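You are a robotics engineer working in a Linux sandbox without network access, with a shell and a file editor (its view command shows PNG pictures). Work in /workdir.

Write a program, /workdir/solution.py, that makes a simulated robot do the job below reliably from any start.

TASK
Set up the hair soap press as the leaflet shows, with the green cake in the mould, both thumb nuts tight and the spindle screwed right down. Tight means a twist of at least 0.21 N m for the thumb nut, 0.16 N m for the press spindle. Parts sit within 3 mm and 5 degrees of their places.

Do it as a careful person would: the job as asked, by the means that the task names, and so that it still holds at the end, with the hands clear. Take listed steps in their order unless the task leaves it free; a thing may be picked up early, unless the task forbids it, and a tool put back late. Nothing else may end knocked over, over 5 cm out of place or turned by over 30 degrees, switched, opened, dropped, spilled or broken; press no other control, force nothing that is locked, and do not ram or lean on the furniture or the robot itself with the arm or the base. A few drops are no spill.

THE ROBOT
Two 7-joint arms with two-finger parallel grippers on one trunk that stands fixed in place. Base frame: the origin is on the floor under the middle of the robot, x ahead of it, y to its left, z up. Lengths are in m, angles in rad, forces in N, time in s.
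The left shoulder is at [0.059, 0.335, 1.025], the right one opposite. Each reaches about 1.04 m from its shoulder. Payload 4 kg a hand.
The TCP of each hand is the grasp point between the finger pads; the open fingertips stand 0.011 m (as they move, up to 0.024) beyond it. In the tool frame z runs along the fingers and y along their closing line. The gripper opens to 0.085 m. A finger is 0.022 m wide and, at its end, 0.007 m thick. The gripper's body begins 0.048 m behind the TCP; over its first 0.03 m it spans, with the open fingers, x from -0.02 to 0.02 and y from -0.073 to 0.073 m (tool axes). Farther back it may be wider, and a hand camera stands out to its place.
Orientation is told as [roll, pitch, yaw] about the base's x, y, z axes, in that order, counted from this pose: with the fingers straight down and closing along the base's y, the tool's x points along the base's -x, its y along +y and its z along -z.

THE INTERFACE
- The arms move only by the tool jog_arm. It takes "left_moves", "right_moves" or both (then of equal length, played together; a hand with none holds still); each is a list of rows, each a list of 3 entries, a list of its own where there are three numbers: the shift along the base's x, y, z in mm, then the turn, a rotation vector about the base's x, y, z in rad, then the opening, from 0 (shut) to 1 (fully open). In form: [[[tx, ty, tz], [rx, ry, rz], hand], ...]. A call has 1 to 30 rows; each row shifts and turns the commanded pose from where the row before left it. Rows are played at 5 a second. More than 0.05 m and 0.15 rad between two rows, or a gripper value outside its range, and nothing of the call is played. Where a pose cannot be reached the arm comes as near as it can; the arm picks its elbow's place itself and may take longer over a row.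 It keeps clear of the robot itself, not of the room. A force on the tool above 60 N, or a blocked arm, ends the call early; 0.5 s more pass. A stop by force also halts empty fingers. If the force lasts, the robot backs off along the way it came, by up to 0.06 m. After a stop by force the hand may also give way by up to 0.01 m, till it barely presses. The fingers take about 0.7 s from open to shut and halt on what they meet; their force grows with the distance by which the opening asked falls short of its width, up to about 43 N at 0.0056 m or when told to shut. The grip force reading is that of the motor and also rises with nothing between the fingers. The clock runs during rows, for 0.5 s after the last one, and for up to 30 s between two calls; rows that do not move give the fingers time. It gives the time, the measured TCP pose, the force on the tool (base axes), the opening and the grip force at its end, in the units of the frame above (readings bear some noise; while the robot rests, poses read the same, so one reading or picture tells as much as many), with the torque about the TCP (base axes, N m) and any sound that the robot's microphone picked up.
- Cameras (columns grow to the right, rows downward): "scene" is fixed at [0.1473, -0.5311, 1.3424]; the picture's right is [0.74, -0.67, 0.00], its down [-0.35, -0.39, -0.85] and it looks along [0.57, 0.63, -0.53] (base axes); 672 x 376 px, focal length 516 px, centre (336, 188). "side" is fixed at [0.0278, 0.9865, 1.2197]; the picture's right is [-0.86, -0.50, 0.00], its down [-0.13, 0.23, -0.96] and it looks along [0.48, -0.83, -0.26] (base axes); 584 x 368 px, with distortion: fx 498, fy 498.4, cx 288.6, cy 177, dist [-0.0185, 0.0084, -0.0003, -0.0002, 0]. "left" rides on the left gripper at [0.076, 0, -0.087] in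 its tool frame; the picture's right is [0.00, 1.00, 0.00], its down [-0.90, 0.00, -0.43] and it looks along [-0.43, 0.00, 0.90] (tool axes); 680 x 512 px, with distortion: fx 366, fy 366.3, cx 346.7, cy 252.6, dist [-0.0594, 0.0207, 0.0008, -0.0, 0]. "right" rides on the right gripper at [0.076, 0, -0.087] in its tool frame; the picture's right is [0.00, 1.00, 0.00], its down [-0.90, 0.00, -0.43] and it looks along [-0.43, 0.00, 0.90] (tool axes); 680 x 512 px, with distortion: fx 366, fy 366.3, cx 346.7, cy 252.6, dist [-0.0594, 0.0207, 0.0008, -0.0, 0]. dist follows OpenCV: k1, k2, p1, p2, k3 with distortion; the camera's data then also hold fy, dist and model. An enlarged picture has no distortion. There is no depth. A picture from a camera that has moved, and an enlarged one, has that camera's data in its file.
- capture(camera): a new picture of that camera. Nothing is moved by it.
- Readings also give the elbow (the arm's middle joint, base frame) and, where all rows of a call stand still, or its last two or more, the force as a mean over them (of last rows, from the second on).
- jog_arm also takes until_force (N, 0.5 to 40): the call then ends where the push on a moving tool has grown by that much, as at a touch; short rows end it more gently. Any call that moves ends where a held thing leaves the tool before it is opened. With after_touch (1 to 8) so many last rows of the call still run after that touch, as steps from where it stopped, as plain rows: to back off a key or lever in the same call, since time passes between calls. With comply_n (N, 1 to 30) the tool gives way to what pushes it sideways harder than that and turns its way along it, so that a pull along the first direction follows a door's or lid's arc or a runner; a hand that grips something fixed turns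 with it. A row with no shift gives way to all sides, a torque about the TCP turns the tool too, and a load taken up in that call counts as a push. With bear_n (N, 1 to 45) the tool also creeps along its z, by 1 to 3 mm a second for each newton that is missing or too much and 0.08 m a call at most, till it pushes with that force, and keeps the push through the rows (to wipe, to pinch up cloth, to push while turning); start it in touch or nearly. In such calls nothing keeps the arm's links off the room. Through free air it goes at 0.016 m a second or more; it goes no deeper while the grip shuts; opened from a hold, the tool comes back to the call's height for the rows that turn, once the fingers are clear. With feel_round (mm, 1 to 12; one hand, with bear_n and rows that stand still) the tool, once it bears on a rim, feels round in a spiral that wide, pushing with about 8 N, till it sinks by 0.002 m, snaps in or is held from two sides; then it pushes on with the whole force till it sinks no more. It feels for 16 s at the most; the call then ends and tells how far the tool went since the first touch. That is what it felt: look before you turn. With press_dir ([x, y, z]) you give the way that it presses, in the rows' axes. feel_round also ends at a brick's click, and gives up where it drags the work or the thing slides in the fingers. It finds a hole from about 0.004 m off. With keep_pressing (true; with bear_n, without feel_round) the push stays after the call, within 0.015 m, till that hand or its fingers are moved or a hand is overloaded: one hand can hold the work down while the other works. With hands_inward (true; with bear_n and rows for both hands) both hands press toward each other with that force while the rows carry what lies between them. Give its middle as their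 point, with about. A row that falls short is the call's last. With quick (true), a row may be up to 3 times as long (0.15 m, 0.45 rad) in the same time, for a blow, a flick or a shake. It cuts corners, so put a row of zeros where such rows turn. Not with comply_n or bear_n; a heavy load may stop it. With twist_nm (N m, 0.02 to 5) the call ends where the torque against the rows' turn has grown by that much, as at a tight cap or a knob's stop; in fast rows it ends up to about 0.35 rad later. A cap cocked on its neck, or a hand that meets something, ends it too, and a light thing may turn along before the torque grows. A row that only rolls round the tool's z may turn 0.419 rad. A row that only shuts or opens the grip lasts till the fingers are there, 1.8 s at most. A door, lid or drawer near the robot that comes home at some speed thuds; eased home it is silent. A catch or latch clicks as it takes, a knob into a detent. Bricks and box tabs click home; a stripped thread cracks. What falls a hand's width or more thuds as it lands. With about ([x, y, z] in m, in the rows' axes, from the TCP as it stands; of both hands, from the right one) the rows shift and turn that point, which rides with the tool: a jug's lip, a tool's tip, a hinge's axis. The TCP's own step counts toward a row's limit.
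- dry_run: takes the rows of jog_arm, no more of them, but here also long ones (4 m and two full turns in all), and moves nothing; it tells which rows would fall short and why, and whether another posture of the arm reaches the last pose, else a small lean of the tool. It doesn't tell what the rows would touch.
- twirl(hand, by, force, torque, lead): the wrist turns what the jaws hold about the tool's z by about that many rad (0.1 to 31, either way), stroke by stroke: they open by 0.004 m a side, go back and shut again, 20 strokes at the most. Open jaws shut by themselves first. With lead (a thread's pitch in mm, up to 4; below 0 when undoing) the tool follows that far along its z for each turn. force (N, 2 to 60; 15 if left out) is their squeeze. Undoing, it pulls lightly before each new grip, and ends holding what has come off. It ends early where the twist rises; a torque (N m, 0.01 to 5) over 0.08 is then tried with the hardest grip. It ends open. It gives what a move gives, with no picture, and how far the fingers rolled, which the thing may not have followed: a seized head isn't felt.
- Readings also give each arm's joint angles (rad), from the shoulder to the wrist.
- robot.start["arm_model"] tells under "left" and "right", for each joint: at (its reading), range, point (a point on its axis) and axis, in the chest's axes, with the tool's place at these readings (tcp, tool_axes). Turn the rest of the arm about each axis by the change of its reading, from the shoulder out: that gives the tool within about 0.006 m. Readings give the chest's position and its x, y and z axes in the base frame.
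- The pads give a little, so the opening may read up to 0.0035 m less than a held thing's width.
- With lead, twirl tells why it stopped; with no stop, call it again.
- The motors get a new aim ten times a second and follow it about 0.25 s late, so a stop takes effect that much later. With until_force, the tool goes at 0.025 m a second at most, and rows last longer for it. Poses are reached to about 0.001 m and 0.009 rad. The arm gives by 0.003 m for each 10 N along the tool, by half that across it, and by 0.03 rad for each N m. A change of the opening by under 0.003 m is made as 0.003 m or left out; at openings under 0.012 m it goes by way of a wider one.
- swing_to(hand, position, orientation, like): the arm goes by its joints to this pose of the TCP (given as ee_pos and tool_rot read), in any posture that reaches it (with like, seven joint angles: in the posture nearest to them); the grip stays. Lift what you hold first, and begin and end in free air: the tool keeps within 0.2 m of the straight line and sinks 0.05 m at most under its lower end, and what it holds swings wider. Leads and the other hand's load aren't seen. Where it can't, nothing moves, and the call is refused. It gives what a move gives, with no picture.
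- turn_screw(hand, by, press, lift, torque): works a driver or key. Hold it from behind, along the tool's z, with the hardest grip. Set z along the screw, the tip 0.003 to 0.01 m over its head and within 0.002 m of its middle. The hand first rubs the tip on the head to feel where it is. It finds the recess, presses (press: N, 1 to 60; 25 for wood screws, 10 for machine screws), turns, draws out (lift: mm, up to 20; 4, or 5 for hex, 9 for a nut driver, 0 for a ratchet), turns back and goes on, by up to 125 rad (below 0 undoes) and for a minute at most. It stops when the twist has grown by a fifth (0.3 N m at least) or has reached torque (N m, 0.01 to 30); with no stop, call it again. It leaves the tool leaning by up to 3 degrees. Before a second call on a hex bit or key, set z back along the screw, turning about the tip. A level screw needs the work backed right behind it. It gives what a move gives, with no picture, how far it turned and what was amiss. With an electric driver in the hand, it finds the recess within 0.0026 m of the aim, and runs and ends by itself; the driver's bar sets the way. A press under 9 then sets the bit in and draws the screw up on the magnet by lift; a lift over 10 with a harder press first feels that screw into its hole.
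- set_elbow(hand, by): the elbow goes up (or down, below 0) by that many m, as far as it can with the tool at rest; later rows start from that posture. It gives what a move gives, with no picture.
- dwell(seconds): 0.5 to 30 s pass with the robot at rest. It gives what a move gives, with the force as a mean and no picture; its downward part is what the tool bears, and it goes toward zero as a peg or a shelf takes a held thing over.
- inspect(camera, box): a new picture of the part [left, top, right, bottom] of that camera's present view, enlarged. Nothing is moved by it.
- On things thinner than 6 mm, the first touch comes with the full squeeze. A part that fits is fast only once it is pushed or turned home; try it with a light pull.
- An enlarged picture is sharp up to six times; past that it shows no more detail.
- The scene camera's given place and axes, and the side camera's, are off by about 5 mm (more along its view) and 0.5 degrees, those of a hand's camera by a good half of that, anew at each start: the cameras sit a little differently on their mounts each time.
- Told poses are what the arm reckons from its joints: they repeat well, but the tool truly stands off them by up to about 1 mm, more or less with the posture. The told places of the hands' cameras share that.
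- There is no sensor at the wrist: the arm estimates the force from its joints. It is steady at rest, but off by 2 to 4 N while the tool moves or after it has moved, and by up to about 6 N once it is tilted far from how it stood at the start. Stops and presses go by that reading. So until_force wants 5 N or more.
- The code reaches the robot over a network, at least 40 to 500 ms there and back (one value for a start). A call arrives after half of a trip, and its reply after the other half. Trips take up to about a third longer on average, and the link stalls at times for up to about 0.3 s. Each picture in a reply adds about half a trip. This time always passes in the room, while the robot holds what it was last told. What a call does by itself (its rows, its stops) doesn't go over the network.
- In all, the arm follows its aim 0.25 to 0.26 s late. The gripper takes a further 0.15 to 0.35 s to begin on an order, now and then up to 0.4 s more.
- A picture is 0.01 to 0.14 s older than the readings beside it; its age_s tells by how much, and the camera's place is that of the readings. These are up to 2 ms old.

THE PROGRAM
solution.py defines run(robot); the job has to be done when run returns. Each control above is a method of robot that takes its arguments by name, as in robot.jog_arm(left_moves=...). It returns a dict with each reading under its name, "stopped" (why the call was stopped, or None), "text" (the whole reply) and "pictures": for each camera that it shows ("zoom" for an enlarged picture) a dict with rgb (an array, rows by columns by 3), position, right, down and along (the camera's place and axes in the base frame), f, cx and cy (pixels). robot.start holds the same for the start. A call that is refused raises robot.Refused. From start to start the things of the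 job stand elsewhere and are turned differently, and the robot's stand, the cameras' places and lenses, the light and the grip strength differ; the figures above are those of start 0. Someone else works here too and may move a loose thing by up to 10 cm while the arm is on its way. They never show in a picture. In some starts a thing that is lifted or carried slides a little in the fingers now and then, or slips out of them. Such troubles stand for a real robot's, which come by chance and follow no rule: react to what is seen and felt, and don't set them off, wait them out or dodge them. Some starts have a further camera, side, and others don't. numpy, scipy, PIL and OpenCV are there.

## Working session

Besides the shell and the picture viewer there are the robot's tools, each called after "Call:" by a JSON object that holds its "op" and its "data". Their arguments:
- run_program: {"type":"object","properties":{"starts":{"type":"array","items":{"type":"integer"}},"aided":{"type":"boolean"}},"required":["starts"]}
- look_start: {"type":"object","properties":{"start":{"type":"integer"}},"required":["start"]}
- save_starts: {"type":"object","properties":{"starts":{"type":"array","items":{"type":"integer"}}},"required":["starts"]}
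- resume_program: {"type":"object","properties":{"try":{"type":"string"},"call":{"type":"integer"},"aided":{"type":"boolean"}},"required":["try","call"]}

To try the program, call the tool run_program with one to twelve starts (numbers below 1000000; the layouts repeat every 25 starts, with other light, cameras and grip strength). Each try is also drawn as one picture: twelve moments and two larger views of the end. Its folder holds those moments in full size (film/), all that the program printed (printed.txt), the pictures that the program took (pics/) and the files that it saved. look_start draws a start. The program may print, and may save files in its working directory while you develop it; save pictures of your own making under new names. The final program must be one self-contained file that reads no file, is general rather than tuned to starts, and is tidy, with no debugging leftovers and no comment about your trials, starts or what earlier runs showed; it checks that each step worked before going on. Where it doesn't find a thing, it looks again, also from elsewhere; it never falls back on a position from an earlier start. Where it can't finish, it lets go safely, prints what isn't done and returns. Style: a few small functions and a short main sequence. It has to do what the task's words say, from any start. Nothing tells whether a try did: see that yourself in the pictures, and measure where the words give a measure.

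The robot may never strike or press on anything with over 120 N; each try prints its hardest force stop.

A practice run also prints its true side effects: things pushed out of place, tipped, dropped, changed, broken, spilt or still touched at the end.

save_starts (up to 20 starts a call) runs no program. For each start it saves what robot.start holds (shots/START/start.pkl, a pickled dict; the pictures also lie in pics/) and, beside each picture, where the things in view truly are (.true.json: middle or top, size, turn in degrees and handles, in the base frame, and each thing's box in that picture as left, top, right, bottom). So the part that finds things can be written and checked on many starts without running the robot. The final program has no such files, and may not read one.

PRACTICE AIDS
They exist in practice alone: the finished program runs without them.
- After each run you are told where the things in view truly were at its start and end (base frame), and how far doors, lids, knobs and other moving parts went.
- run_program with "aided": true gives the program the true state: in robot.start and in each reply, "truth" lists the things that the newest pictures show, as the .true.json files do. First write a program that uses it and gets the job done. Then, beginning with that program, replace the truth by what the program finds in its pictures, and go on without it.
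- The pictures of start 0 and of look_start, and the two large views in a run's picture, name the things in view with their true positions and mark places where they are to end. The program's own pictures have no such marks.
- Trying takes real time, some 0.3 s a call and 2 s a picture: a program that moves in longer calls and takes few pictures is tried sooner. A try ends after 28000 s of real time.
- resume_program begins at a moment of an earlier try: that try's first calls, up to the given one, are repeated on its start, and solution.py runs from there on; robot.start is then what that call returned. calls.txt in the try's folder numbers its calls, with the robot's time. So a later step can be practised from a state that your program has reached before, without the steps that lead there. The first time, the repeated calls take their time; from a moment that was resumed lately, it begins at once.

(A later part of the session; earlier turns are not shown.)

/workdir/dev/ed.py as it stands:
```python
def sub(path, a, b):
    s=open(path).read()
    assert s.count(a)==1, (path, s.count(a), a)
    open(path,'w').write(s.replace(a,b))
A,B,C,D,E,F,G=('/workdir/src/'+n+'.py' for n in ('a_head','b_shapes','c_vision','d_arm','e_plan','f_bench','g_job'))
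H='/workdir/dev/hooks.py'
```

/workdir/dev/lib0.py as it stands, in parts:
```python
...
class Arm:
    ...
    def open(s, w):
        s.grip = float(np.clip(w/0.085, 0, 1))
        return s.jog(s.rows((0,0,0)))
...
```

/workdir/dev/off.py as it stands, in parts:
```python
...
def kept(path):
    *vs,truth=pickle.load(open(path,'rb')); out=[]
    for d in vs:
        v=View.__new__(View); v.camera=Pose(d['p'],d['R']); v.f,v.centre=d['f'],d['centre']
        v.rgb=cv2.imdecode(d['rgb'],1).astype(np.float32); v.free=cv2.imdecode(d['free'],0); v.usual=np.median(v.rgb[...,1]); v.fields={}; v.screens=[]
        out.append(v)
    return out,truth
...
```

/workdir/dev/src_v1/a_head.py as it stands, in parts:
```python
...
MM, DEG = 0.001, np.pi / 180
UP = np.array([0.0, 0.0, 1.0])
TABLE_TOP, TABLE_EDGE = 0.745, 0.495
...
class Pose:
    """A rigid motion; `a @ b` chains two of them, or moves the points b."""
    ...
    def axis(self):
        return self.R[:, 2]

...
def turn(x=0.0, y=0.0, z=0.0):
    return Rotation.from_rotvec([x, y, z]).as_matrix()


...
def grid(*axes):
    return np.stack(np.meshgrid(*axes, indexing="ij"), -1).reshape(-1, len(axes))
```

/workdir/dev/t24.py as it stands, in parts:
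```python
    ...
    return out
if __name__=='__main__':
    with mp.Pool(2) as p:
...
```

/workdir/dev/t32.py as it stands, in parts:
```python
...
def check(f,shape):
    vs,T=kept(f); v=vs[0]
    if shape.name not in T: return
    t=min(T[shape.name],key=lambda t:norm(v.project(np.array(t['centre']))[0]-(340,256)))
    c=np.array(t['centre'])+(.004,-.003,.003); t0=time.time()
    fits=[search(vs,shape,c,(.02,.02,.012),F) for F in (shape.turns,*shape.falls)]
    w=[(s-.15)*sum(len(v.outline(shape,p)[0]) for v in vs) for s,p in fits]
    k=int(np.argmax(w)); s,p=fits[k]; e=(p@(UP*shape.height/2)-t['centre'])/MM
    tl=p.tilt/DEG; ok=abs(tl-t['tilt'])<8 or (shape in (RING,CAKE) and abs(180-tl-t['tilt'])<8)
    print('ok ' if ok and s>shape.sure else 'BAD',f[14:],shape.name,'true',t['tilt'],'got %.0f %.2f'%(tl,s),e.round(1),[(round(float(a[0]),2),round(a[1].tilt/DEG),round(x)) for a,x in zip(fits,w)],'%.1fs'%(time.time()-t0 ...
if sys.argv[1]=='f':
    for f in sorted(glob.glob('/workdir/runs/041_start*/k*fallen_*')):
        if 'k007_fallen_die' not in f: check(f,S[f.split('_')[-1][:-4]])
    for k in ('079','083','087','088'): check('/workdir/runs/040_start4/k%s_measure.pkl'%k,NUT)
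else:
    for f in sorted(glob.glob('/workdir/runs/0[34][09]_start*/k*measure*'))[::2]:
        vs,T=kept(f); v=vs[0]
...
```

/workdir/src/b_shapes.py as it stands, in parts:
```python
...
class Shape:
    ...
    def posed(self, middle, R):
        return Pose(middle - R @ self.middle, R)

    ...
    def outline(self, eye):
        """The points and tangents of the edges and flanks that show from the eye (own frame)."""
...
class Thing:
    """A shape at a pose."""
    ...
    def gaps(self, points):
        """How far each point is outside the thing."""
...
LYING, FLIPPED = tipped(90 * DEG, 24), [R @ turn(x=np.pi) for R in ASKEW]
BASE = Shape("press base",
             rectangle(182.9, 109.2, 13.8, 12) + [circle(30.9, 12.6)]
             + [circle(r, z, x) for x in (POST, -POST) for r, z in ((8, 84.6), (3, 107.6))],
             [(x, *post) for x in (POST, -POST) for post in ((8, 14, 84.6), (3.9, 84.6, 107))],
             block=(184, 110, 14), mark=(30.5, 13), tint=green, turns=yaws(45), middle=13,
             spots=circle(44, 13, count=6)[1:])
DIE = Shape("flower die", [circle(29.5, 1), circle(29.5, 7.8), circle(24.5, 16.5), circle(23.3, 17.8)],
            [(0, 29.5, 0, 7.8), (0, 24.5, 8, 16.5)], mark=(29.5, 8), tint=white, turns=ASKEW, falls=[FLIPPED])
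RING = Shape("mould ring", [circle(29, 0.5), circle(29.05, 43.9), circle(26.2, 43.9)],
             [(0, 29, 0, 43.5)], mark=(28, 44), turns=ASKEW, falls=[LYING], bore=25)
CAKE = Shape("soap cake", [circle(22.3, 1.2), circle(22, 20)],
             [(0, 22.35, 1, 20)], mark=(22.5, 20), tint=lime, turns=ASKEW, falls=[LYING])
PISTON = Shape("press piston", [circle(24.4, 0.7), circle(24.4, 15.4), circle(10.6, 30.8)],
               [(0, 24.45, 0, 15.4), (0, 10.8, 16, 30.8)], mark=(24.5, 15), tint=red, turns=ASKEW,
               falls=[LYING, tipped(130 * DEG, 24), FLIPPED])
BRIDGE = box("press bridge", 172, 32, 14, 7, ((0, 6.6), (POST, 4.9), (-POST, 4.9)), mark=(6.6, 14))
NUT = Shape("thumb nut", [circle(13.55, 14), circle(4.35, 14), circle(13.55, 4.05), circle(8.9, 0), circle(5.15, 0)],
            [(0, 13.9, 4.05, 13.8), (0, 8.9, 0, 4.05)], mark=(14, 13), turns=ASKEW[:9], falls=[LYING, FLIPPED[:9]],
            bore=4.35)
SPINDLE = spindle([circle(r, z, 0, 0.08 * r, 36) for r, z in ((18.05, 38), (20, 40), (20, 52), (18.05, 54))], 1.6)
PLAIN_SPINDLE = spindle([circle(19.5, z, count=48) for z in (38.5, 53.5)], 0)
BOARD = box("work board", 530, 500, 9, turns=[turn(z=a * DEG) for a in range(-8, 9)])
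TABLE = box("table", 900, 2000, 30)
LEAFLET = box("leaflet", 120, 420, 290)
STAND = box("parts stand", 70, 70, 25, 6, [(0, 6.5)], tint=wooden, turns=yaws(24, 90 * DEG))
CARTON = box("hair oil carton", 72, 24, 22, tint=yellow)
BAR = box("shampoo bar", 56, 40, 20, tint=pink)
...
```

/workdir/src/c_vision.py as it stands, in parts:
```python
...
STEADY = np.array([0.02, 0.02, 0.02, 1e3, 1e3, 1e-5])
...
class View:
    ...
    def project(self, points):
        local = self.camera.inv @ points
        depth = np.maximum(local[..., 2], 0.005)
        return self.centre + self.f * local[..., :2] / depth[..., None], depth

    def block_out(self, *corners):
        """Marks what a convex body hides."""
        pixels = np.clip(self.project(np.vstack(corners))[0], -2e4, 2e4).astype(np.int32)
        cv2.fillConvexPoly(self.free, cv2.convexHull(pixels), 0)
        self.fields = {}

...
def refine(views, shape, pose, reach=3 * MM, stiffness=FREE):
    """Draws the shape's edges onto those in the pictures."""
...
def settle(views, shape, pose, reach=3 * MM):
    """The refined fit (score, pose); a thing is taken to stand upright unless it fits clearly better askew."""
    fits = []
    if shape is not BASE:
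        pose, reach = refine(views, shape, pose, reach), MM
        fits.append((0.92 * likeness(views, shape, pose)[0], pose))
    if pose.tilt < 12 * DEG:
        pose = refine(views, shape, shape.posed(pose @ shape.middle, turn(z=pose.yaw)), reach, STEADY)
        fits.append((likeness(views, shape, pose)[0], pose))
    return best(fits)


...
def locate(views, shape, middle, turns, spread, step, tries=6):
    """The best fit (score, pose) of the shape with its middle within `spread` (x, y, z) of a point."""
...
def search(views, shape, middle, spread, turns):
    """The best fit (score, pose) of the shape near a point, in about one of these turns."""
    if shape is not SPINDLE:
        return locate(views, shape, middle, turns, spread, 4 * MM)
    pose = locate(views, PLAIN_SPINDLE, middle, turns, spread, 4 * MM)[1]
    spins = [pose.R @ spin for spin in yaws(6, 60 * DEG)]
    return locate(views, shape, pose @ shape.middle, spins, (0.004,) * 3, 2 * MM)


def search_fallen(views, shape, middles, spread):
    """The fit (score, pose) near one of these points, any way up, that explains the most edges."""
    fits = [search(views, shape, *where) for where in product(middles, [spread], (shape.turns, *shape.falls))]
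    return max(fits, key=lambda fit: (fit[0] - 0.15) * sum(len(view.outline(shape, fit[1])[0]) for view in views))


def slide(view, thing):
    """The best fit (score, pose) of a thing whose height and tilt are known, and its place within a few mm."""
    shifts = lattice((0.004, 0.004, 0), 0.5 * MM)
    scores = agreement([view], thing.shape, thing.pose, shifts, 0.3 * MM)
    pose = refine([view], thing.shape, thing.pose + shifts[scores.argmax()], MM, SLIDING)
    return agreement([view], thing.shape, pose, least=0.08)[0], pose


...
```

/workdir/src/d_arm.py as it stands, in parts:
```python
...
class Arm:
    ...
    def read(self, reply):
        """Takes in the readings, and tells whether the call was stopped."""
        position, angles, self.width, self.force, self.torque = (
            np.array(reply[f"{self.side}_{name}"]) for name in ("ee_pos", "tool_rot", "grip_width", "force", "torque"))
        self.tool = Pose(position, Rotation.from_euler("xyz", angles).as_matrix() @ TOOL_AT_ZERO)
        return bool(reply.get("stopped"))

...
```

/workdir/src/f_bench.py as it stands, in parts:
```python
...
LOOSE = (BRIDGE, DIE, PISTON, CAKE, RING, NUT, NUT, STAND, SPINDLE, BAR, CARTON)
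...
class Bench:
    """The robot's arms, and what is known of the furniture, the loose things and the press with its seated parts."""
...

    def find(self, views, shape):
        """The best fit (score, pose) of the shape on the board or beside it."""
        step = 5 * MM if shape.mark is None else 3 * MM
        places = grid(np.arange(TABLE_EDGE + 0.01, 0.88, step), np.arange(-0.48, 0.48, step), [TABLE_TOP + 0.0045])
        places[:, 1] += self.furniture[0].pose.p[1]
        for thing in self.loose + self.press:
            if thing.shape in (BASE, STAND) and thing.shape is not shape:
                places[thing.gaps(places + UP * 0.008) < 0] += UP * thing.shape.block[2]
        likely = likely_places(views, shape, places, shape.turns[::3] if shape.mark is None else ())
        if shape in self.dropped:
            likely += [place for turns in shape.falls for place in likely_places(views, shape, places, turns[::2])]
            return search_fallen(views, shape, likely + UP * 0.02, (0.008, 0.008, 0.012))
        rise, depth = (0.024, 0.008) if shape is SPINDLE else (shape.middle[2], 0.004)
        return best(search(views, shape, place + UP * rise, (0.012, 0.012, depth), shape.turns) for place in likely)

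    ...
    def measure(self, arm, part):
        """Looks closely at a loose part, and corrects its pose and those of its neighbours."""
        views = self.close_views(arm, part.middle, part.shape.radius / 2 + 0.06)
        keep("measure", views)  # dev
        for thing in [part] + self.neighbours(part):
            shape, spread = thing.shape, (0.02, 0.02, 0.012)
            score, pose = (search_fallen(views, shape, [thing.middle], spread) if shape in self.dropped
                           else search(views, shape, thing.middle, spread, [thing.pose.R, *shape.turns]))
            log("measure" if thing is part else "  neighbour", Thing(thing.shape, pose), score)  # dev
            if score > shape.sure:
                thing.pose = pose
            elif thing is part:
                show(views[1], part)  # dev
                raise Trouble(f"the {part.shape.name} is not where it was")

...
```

```bash
cd /workdir; grep -B4 -A3 "^ON PRESS soap cake 0.[4-9].* 20\.[0-9 ]\]\|^ON PRESS press spindle 0.[2-9].* 8[567]\.[0-9 ]\]\|^ON PRESS mould ring 0.[4-9].* -4\.[0-9 ]\]" runs/0{32,37,38,39,40}_*/printed.txt | grep -v "  stroke\|stop " | cut -c6-170 | head -90
cd dev; cat > e12.py <<'E'
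from ed import *
old = open(C).read()
a, b = old.index('def search_fallen('), old.index('def slide(')
sub(C, old[a:b], '')
sub(C, "        return locate(views, shape, middle, turns, spread, 4 * MM)", "        return locate(views, shape, middle, turns, spread, min(4 * MM, shape.radius / 7))")
sub(C, '''a thing is taken to stand upright unless it fits clearly better askew."""''', '''a thing is taken to stand level unless it fits clearly better askew."""''')
sub(C, '''    if pose.tilt < 12 * DEG:
        pose = refine(views, shape, shape.posed(pose @ shape.middle, turn(z=pose.yaw)), reach, STEADY)
''', '''    if abs(pose.axis[2]) > np.cos(12 * DEG):
        R = turn(z=pose.yaw) @ turn(x=np.pi * (pose.axis[2] < 0))
        pose = refine(views, shape, shape.posed(pose @ shape.middle, R), reach, STEADY)
''')
sub(F, '''    def find(self, views, shape):''', '''    def search_fallen(self, views, shape, middles, spread):
        """The fit (score, pose) near one of these points, any way up, that explains most edges and does not float."""
        def merit(fit):
            floats = min(thing.gaps(fit[1] @ shape.points).min() for thing in self.furniture + self.press) > 6 * MM
            return (fit[0] - 0.13) * sum(len(view.outline(shape, fit[1])[0]) for view in views) / (1 + floats)

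        score, pose = max((search(views, shape, middle, spread, turns)
                           for middle, turns in product(middles, (shape.turns, *shape.falls))), key=merit)
        return 1.2 * score, pose

    def find(self, views, shape):''')
sub(F, "return search_fallen(views", "return self.search_fallen(views")
sub(F, "(search_fallen(views", "(self.search_fallen(views")
E
PYTHONPATH=. python3 e12.py; cat > t33.py <<'E'
from off import *
S={s.name:s for s in (DIE,RING,CAKE,PISTON,NUT,SPINDLE,BRIDGE,BASE,STAND,BAR,CARTON)}
def mk(T):
    b=Bench.__new__(Bench); t=T['work board'][0]
    board=Pose((*t['centre'][:2],TABLE_TOP),turn(z=(t['yaw']+90)*DEG))
    b.furniture=[Thing(BOARD, board), Thing(TABLE, Pose((0.94, 0, TABLE_TOP - TABLE.height))),Thing(LEAFLET, board @ Pose((0.065, 0, 0), turn(y=15 * DEG)) @ Pose((0.06, 0, 0)))]
    t=T['press base'][0]; b.press=[Thing(BASE,Pose((*t['centre'][:2],.754),turn(z=t['yaw']*DEG)))]; b.loose=[]; b.dropped={DIE,RING,CAKE,PISTON,NUT,SPINDLE}; b.surveys=0
    return b
def judge(f,shape,T,s,p,thr,tol=3):
    c=p@(UP*shape.height/2); t=min(T[shape.name],key=lambda t:norm(c-t['centre'])); e=(c-t['centre'])/MM
    tl=p.tilt/DEG; ok=abs(tl-t['tilt'])<8 or (shape in (RING,CAKE) and abs(180-tl-t['tilt'])<8)
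    print('ok ' if ok and s>thr and norm(e)<tol else 'near' if s>thr and norm(e)<15 else 'BAD',f[14:],shape.name,'true',t['tilt'],'got %.0f %.2f'%(tl,s),e.round(1),flush=True)
def close(f,shape=None):
    vs,T=kept(f); v=vs[0]
    near=lambda t:norm(v.project(np.array(t['centre']))[0]-(340,256))
    shape=shape or min([s for s in S.values() if s.name in T],key=lambda s:min(map(near,T[s.name])))
    if not shape.falls: return
    t=min(T[shape.name],key=near)
    judge(f,shape,T,*mk(T).search_fallen(vs,shape,[np.array(t['centre'])+(.004,-.003,.003)],(.02,.02,.012)),shape.sure)
def surv(f):
    vs,T=kept(f); b=mk(T)
    for view in vs: view.block_out(b.furniture[2].pose @ grid([-0.06], (-0.22, 0.22), (-0.02, 0.29)))
    for shape in LOOSE[:7]:
        t0=time.time(); s,p=b.find(vs,shape)
        if shape is not BRIDGE: print('%4.1fs'%(time.time()-t0),end=' '); judge(f,shape,T,s,p,.7*shape.sure,6)
        if s>.7*shape.sure: b.loose.append(Thing(shape,p)); block_out(vs,b.loose[-1])
if __name__=='__main__':
  if sys.argv[1]=='f':
    for f in sorted(glob.glob('/workdir/runs/041_start*/k*fallen_*')):
        if 'k007_fallen_die' not in f: close(f)
    for k in ('079','083','087','088'): close('/workdir/runs/040_start4/k%s_measure.pkl'%k,NUT)
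    for f in sorted(glob.glob('/workdir/runs/0[34][09]_start*/k*measure*'))[1::2]: close(f)
  else:
    for f in sorted(glob.glob('/workdir/runs/041_start*/k*fsurvey*'))[int(sys.argv[2])::int(sys.argv[3])]: surv(f)
E
python3 t33.py f > /tmp/f.txt 2>&1 & timeout 500 python3 t33.py s 0 3 > /tmp/s.txt 2>&1; wait; grep -c ^ok /tmp/f.txt; grep -v ^ok /tmp/f.txt; grep "true \(9\|18\)" /tmp/f.txt | grep -v spindle;  cat /tmp/s.txt | cut -c1-190
```

```text
032_start4/printed.txt-near mould ring 0.59 [719 135 796] tilt 0.0 err [ 0.7 -0.8  2.9] tilt 0 rel [-1.   1.2 -0. ] yaw -0.00
032_start4/printed.txt-put cost 0.00 [ -4.07 -11.38  -2.52]
032_start4/printed.txt-PUT False [ 0.27  0.19 -1.56] [ 0.5 -0.6 -0.2]
032_start4/printed.txt-base press base 0.59 [720 137 811] tilt 0.0 err [ 2.1 -0.1  3.2] tilt 0 rel [ 1.  -1.2  0.4] yaw 0.04
032_start4/printed.txt:ON PRESS soap cake 0.76 [722 136 788] tilt 0.0 err [ 2.6 -0.3 -4.4] tilt 0 rel [-1.2 -1.5 20.2] yaw 0.40
032_start4/printed.txt-Trouble: the soap cake is not on the press.
032_start4/printed.txt-survey press base 0.41 [719 136 809] tilt 0.0 err [ 1.4 -0.7  0.9] tilt 0
032_start4/printed.txt-survey press bridge 0.85 [594 133 761] tilt 0.0 err [ 0.5 -1.  -0.2] tilt 0

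032_start5/printed.txt-plan mould ring cost 0.26 left grip 1 lean 12 [ -1.76 -11.87  -0.3 ]
032_start5/printed.txt-again 1.00 mould ring -0.00 [705 246 775] tilt 0.0 err [ 59.7 -22.8  -0.6] tilt 0 rel [-1.6  3.1  0. ] yaw -0.02
032_start5/printed.txt-Trouble: the mould ring has been moved.
032_start5/printed.txt-base press base 0.74 [707  88 809] tilt 0.0 err [ 0.3 -0.3  0.6] tilt 0 rel [-0.2  0.2  0.1] yaw 0.12
032_start5/printed.txt:ON PRESS mould ring 0.58 [707  88 773] tilt 0.0 err [  62.4 -181.2   -3.2] tilt 0 rel [ 0.1 -0.1 -4. ] yaw -2.11
032_start5/printed.txt-Trouble: the mould ring is not on the press.
032_start5/printed.txt-survey press base 0.62 [708  88 808] tilt 0.0 err [ 0.7 -0.1 -0.3] tilt 0
032_start5/printed.txt-survey press bridge 0.85 [530  33 761] tilt 0.0 err [ 0.7  0.3 -0.1] tilt 0

037_start2/printed.txt-base press base 0.41 [741  11 810] tilt 0.0 err [1.  0.  2.3] tilt 0 rel [-0.3  0.5  1.5] yaw 0.10
037_start2/printed.txt:ON PRESS press spindle 0.56 [741  12 871] tilt 0.0 err [0.4 0.4 0.9] tilt 0 rel [ 1.5 -0.1 87.5] yaw -90.74
037_start2/printed.txt-strokes left lean 24 [ 24.74 -75.26]
037_start2/printed.txt-base press base 0.40 [742  11 810] tilt 0.0 err [ 1.5 -0.4  1.9] tilt 0 rel [-0.3 -0.6 -0.4] yaw -0.18
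037_start2/printed.txt:ON PRESS press spindle 0.57 [742  12 870] tilt 0.0 err [ 1.3 -0.2  0.1] tilt 0 rel [ 1.4 -0.5 87.1] yaw -31.13

037_start2/printed.txt-base press base 0.42 [741  11 809] tilt 0.0 err [ 1.  -0.3  0.9] tilt 0 rel [-0.   0.5 -0.9] yaw -0.06
037_start2/printed.txt:ON PRESS press spindle 0.62 [741  12 868] tilt 0.0 err [ 0.4 -0.3  0.6] tilt 0 rel [ 1.1 -0.1 85.5] yaw -73.13
037_start2/printed.txt-strokes left lean 24 [ 24.72 -75.28]
037_start2/printed.txt-base press base 0.42 [741  11 809] tilt 0.0 err [ 1.2 -0.4  0.8] tilt 0 rel [-0.  -0.2 -0.1] yaw -0.09
037_start2/printed.txt:ON PRESS press spindle 0.64 [741  12 868] tilt 0.0 err [ 0.4 -0.4  0.6] tilt 0 rel [ 1.   0.1 85.6] yaw -72.82

037_start7/printed.txt-PUT False [ 0.12 -0.84  0.06] [-0.2  0.   1.7]
037_start7/printed.txt-   [660 joints left] [ 1.14  1.41  0.93  2.02 -0.33 -1.32 -0.9 ] elbow [0.2419, -0.0441, 1.0881]
037_start7/printed.txt-   [661 joints left] [ 1.17  1.42  0.92  2.13 -0.36 -1.41 -0.93] elbow [0.23, -0.0499, 1.084]
037_start7/printed.txt-base press base 0.42 [703  26 811] tilt 0.0 err [1.2 0.3 3. ] tilt 0 rel [0.6 0.2 0.2] yaw 0.08
037_start7/printed.txt:ON PRESS press spindle 0.69 [704  26 872] tilt 0.0 err [ 0.8 -0.3 -0. ] tilt 0 rel [-0.6 -0.6 87.8] yaw -44.80
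037_start7/printed.txt-=== checkpoint 9t calls 665 time 1846.5 real 1140 cpu 125
037_start7/printed.txt-TRUE {'base': [[0.0, 0.0, 0.0, 0]], 'die': [[1.0, -1.0, -36.0, 0]], 'ring': [[1.0, -1.0, -15.0, 0]], 'cake': [[0.0, 0.0, -16.0, 0]], 'piston':
037_start7/printed.txt-strokes left lean 12 [ 34.36 -85.64]

040_start4/printed.txt-near mould ring 0.71 [719 136 795] tilt 0.0 err [ 0.4 -0.3  2.2] tilt 0 rel [-0.5  0.7 -0. ] yaw -0.00
040_start4/printed.txt-put cost 0.00 [ -6.83 -22.9    0.25]
040_start4/printed.txt-PUT False [ 0.27  0.03 -0.65] [-0.9  2.4 -0.5]
040_start4/printed.txt-base press base 0.58 [720 137 811] tilt 0.0 err [1.8 0.1 3.2] tilt 0 rel [ 1.  -0.6  1.2] yaw 0.27
040_start4/printed.txt:ON PRESS soap cake 0.75 [719 136 787] tilt 0.0 err [ 2.2 -1.2 -4.6] tilt 0 rel [-1.3  0.6 20. ] yaw 0.05
040_start4/printed.txt-=== checkpoint 4 calls 147 time 358.0 real 288 cpu 93
040_start4/printed.txt-measure press piston 0.60 [745 400 768] tilt 17.0 err [1.8 0.9 1.1] tilt 17
040_start4/printed.txt-plan press piston cost 0.24 left grip 1 lean 12 [-14.88 -12.67   4.44]
87
BAD 041_start5/k011_fallen_nut.pkl thumb nut true 90 got 180 0.36 [ 1.7  1.5 -9.3]
ok  041_start0/k007_fallen_ring.pkl mould ring true 90 got 90 0.52 [ 0.  -0.2 -0.4]
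ok  041_start0/k009_fallen_piston.pkl press piston true 90 got 89 0.67 [ 1.1 -0.4 -0.6]
ok  041_start0/k011_fallen_nut.pkl thumb nut true 90 got 90 0.53 [ 0.6 -0.   0.1]
ok  041_start0/k015_fallen_ring.pkl mould ring true 180 got 0 0.96 [ 0.5  0.7 -0.3]
ok  041_start0/k017_fallen_piston.pkl press piston true 180 got 180 0.84 [ 0.2  0.1 -0.9]
ok  041_start0/k019_fallen_nut.pkl thumb nut true 180 got 180 0.80 [ 0.3 -0.1  0.4]
ok  041_start12/k007_fallen_ring.pkl mould ring true 90 got 91 0.58 [0.2 0.6 0.3]
ok  041_start12/k009_fallen_cake.pkl soap cake true 94 got 90 0.48 [0.5 0.6 0.7]
ok  041_start12/k011_fallen_piston.pkl press piston true 90 got 91 0.61 [ 0.9  1.1 -0.6]
ok  041_start12/k013_fallen_nut.pkl thumb nut true 90 got 90 0.57 [-0.5  0.7 -0.6]
ok  041_start12/k017_fallen_ring.pkl mould ring true 180 got 0 1.01 [ 0.3  1.2 -0.9]
ok  041_start12/k019_fallen_piston.pkl press piston true 180 got 180 0.65 [1.  0.2 0.7]
ok  041_start5/k008_fallen_ring.pkl mould ring true 90 got 92 0.60 [ 0.7 -0.  -0.3]
BAD 041_start5/k011_fallen_nut.pkl thumb nut true 90 got 180 0.36 [ 1.7  1.5 -9.3]
ok  041_start5/k015_fallen_ring.pkl mould ring true 180 got 0 1.02 [ 0.4  0.1 -0.5]
ok  041_start5/k017_fallen_nut.pkl thumb nut true 180 got 180 0.82 [-0.4  0.9  0.6]
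ok  041_start9/k010_fallen_cake.pkl soap cake true 94 got 90 0.49 [-1.3 -1.1  0.7]
ok  041_start9/k012_fallen_piston.pkl press piston true 90 got 89 0.65 [-1.7 -1.  -0. ]
ok  041_start9/k014_fallen_nut.pkl thumb nut true 90 got 90 0.66 [-0.1  0.6 -0.5]
ok  041_start9/k018_fallen_die.pkl flower die true 180 got 180 1.05 [0.2 0.8 0.2]
ok  041_start9/k020_fallen_cake.pkl soap cake true 180 got 0 0.93 [-1.3 -0.4 -0.2]
ok  041_start9/k022_fallen_piston.pkl press piston true 180 got 180 0.69 [ 1.   1.8 -1.5]
ok  041_start9/k024_fallen_nut.pkl thumb nut true 180 got 180 0.82 [ 0.5  0.7 -0.1]
ok  040_start4/k079_measure.pkl thumb nut true 180 got 180 0.85 [ 0.4 -0.   0.4]
ok  040_start4/k083_measure.pkl thumb nut true 180 got 180 0.87 [ 0.7 -0.5 -0.1]
ok  040_start4/k087_measure.pkl thumb nut true 180 got 180 0.85 [ 0.4 -0.1  0.3]
ok  040_start4/k088_measure.pkl thumb nut true 180 got 180 0.76 [ 1.  -0.9  2. ]
ok  030_start1/k025_measure.pkl press piston true 18 got 18 0.80 [ 0.2 -0.9  0.1]
ok  040_start4/k079_measure.pkl thumb nut true 180 got 180 0.85 [ 0.4 -0.   0.4]
ok  040_start4/k087_measure.pkl thumb nut true 180 got 180 0.85 [ 0.4 -0.1  0.3]
16.0s ok  041_start0/k012_fsurvey.pkl flower die true 0 got 0 0.92 [ 0.1  0.1 -0.7]
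60.1s ok  041_start0/k012_fsurvey.pkl press piston true 90 got 88 0.65 [ 0.7  0.6 -2. ]
16.6s ok  041_start0/k012_fsurvey.pkl soap cake true 0 got 0 0.88 [ 0.2 -0.2 -1.6]
24.2s BAD 041_start0/k012_fsurvey.pkl mould ring true 90 got 92 0.45 [-88.2  59.   -3. ]
40.3s near 041_start0/k012_fsurvey.pkl thumb nut true 0 got 180 0.78 [0.2 0.5 2.7]
41.7s ok  041_start0/k012_fsurvey.pkl thumb nut true 90 got 89 0.50 [ 0.6  1.  -1.6]
16.1s ok  041_start0/k021_fsurvey.pkl flower die true 0 got 0 0.90 [ 0.   0.1 -0.2]
61.0s ok  041_start0/k021_fsurvey.pkl press piston true 180 got 180 0.93 [0.5 0.  0.1]
18.7s ok  041_start0/k021_fsurvey.pkl soap cake true 0 got 0 0.92 [ 0.3  0.5 -1.4]
23.1s ok  041_start0/k021_fsurvey.pkl mould ring true 180 got 0 0.80 [ 0.1  0.4 -0.4]
42.9s ok  041_start0/k021_fsurvey.pkl thumb nut true 180 got 180 0.87 [ 0.   0.3 -0.6]
39.7s near 041_start0/k021_fsurvey.pkl thumb nut true 0 got 180 0.81 [0.  1.5 3. ]
17.1s ok  041_start12/k020_fsurvey.pkl flower die true 0 got 0 0.85 [1.  1.4 0.1]
57.7s ok  041_start12/k020_fsurvey.pkl press piston true 180 got 180 0.95 [ 1.1  1.3 -0.2]
16.5s ok  041_start12/k020_fsurvey.pkl soap cake true 94 got 89 0.57 [-0.1  1.5 -0.7]
```

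```bash
cd /workdir; ls; ls dev src; wc -l src/*.py
```

```text
dev
pics
runs
shots
solution.py
src
start0
tr.py
dev:
build.sh
dims.py
dims2.py
e1.py
e10.py
e11.py
e12.py
e2.py
e3.py
e3b.py
ed.py
final.sh
fing.py
fing2.py
fitdims.py
hooks.py
lay.py
layouts.pkl
lib0.py
m.npy
mont.py
off.py
p1.py
p2.py
p3.py
p4.py
p5.py
p6.py
r1.py
r2.py
r3.py
r4.py
spindle_poses.pkl
src_v1
sum.sh
syn.py
t1.py
t10.py
t11.py
t12.py
t13.py
t14.py
t15.py
t16.py
t17.py
t18.py
t19.py
t2.py
t20.py
t21.py
t22.py
t23.py
t24.py
t25.py
t26.py
t3.py
t30.py
t31.py
t32.py
t33.py
t4.py
t5.py
t6.py
t7.py
t8.py
t9.py
vis0.py
x1.py
x2.py
x3.py
x4.py
x5.py
x6.py
x7.py
x8.py
x9.py
yaws.py

src:
a_head.py
b_shapes.py
c_vision.py
d_arm.py
e_plan.py
f_bench.py
g_job.py
   83 src/a_head.py
  203 src/b_shapes.py
  206 src/c_vision.py
  160 src/d_arm.py
  119 src/e_plan.py
  155 src/f_bench.py
  299 src/g_job.py
 1225 total
```

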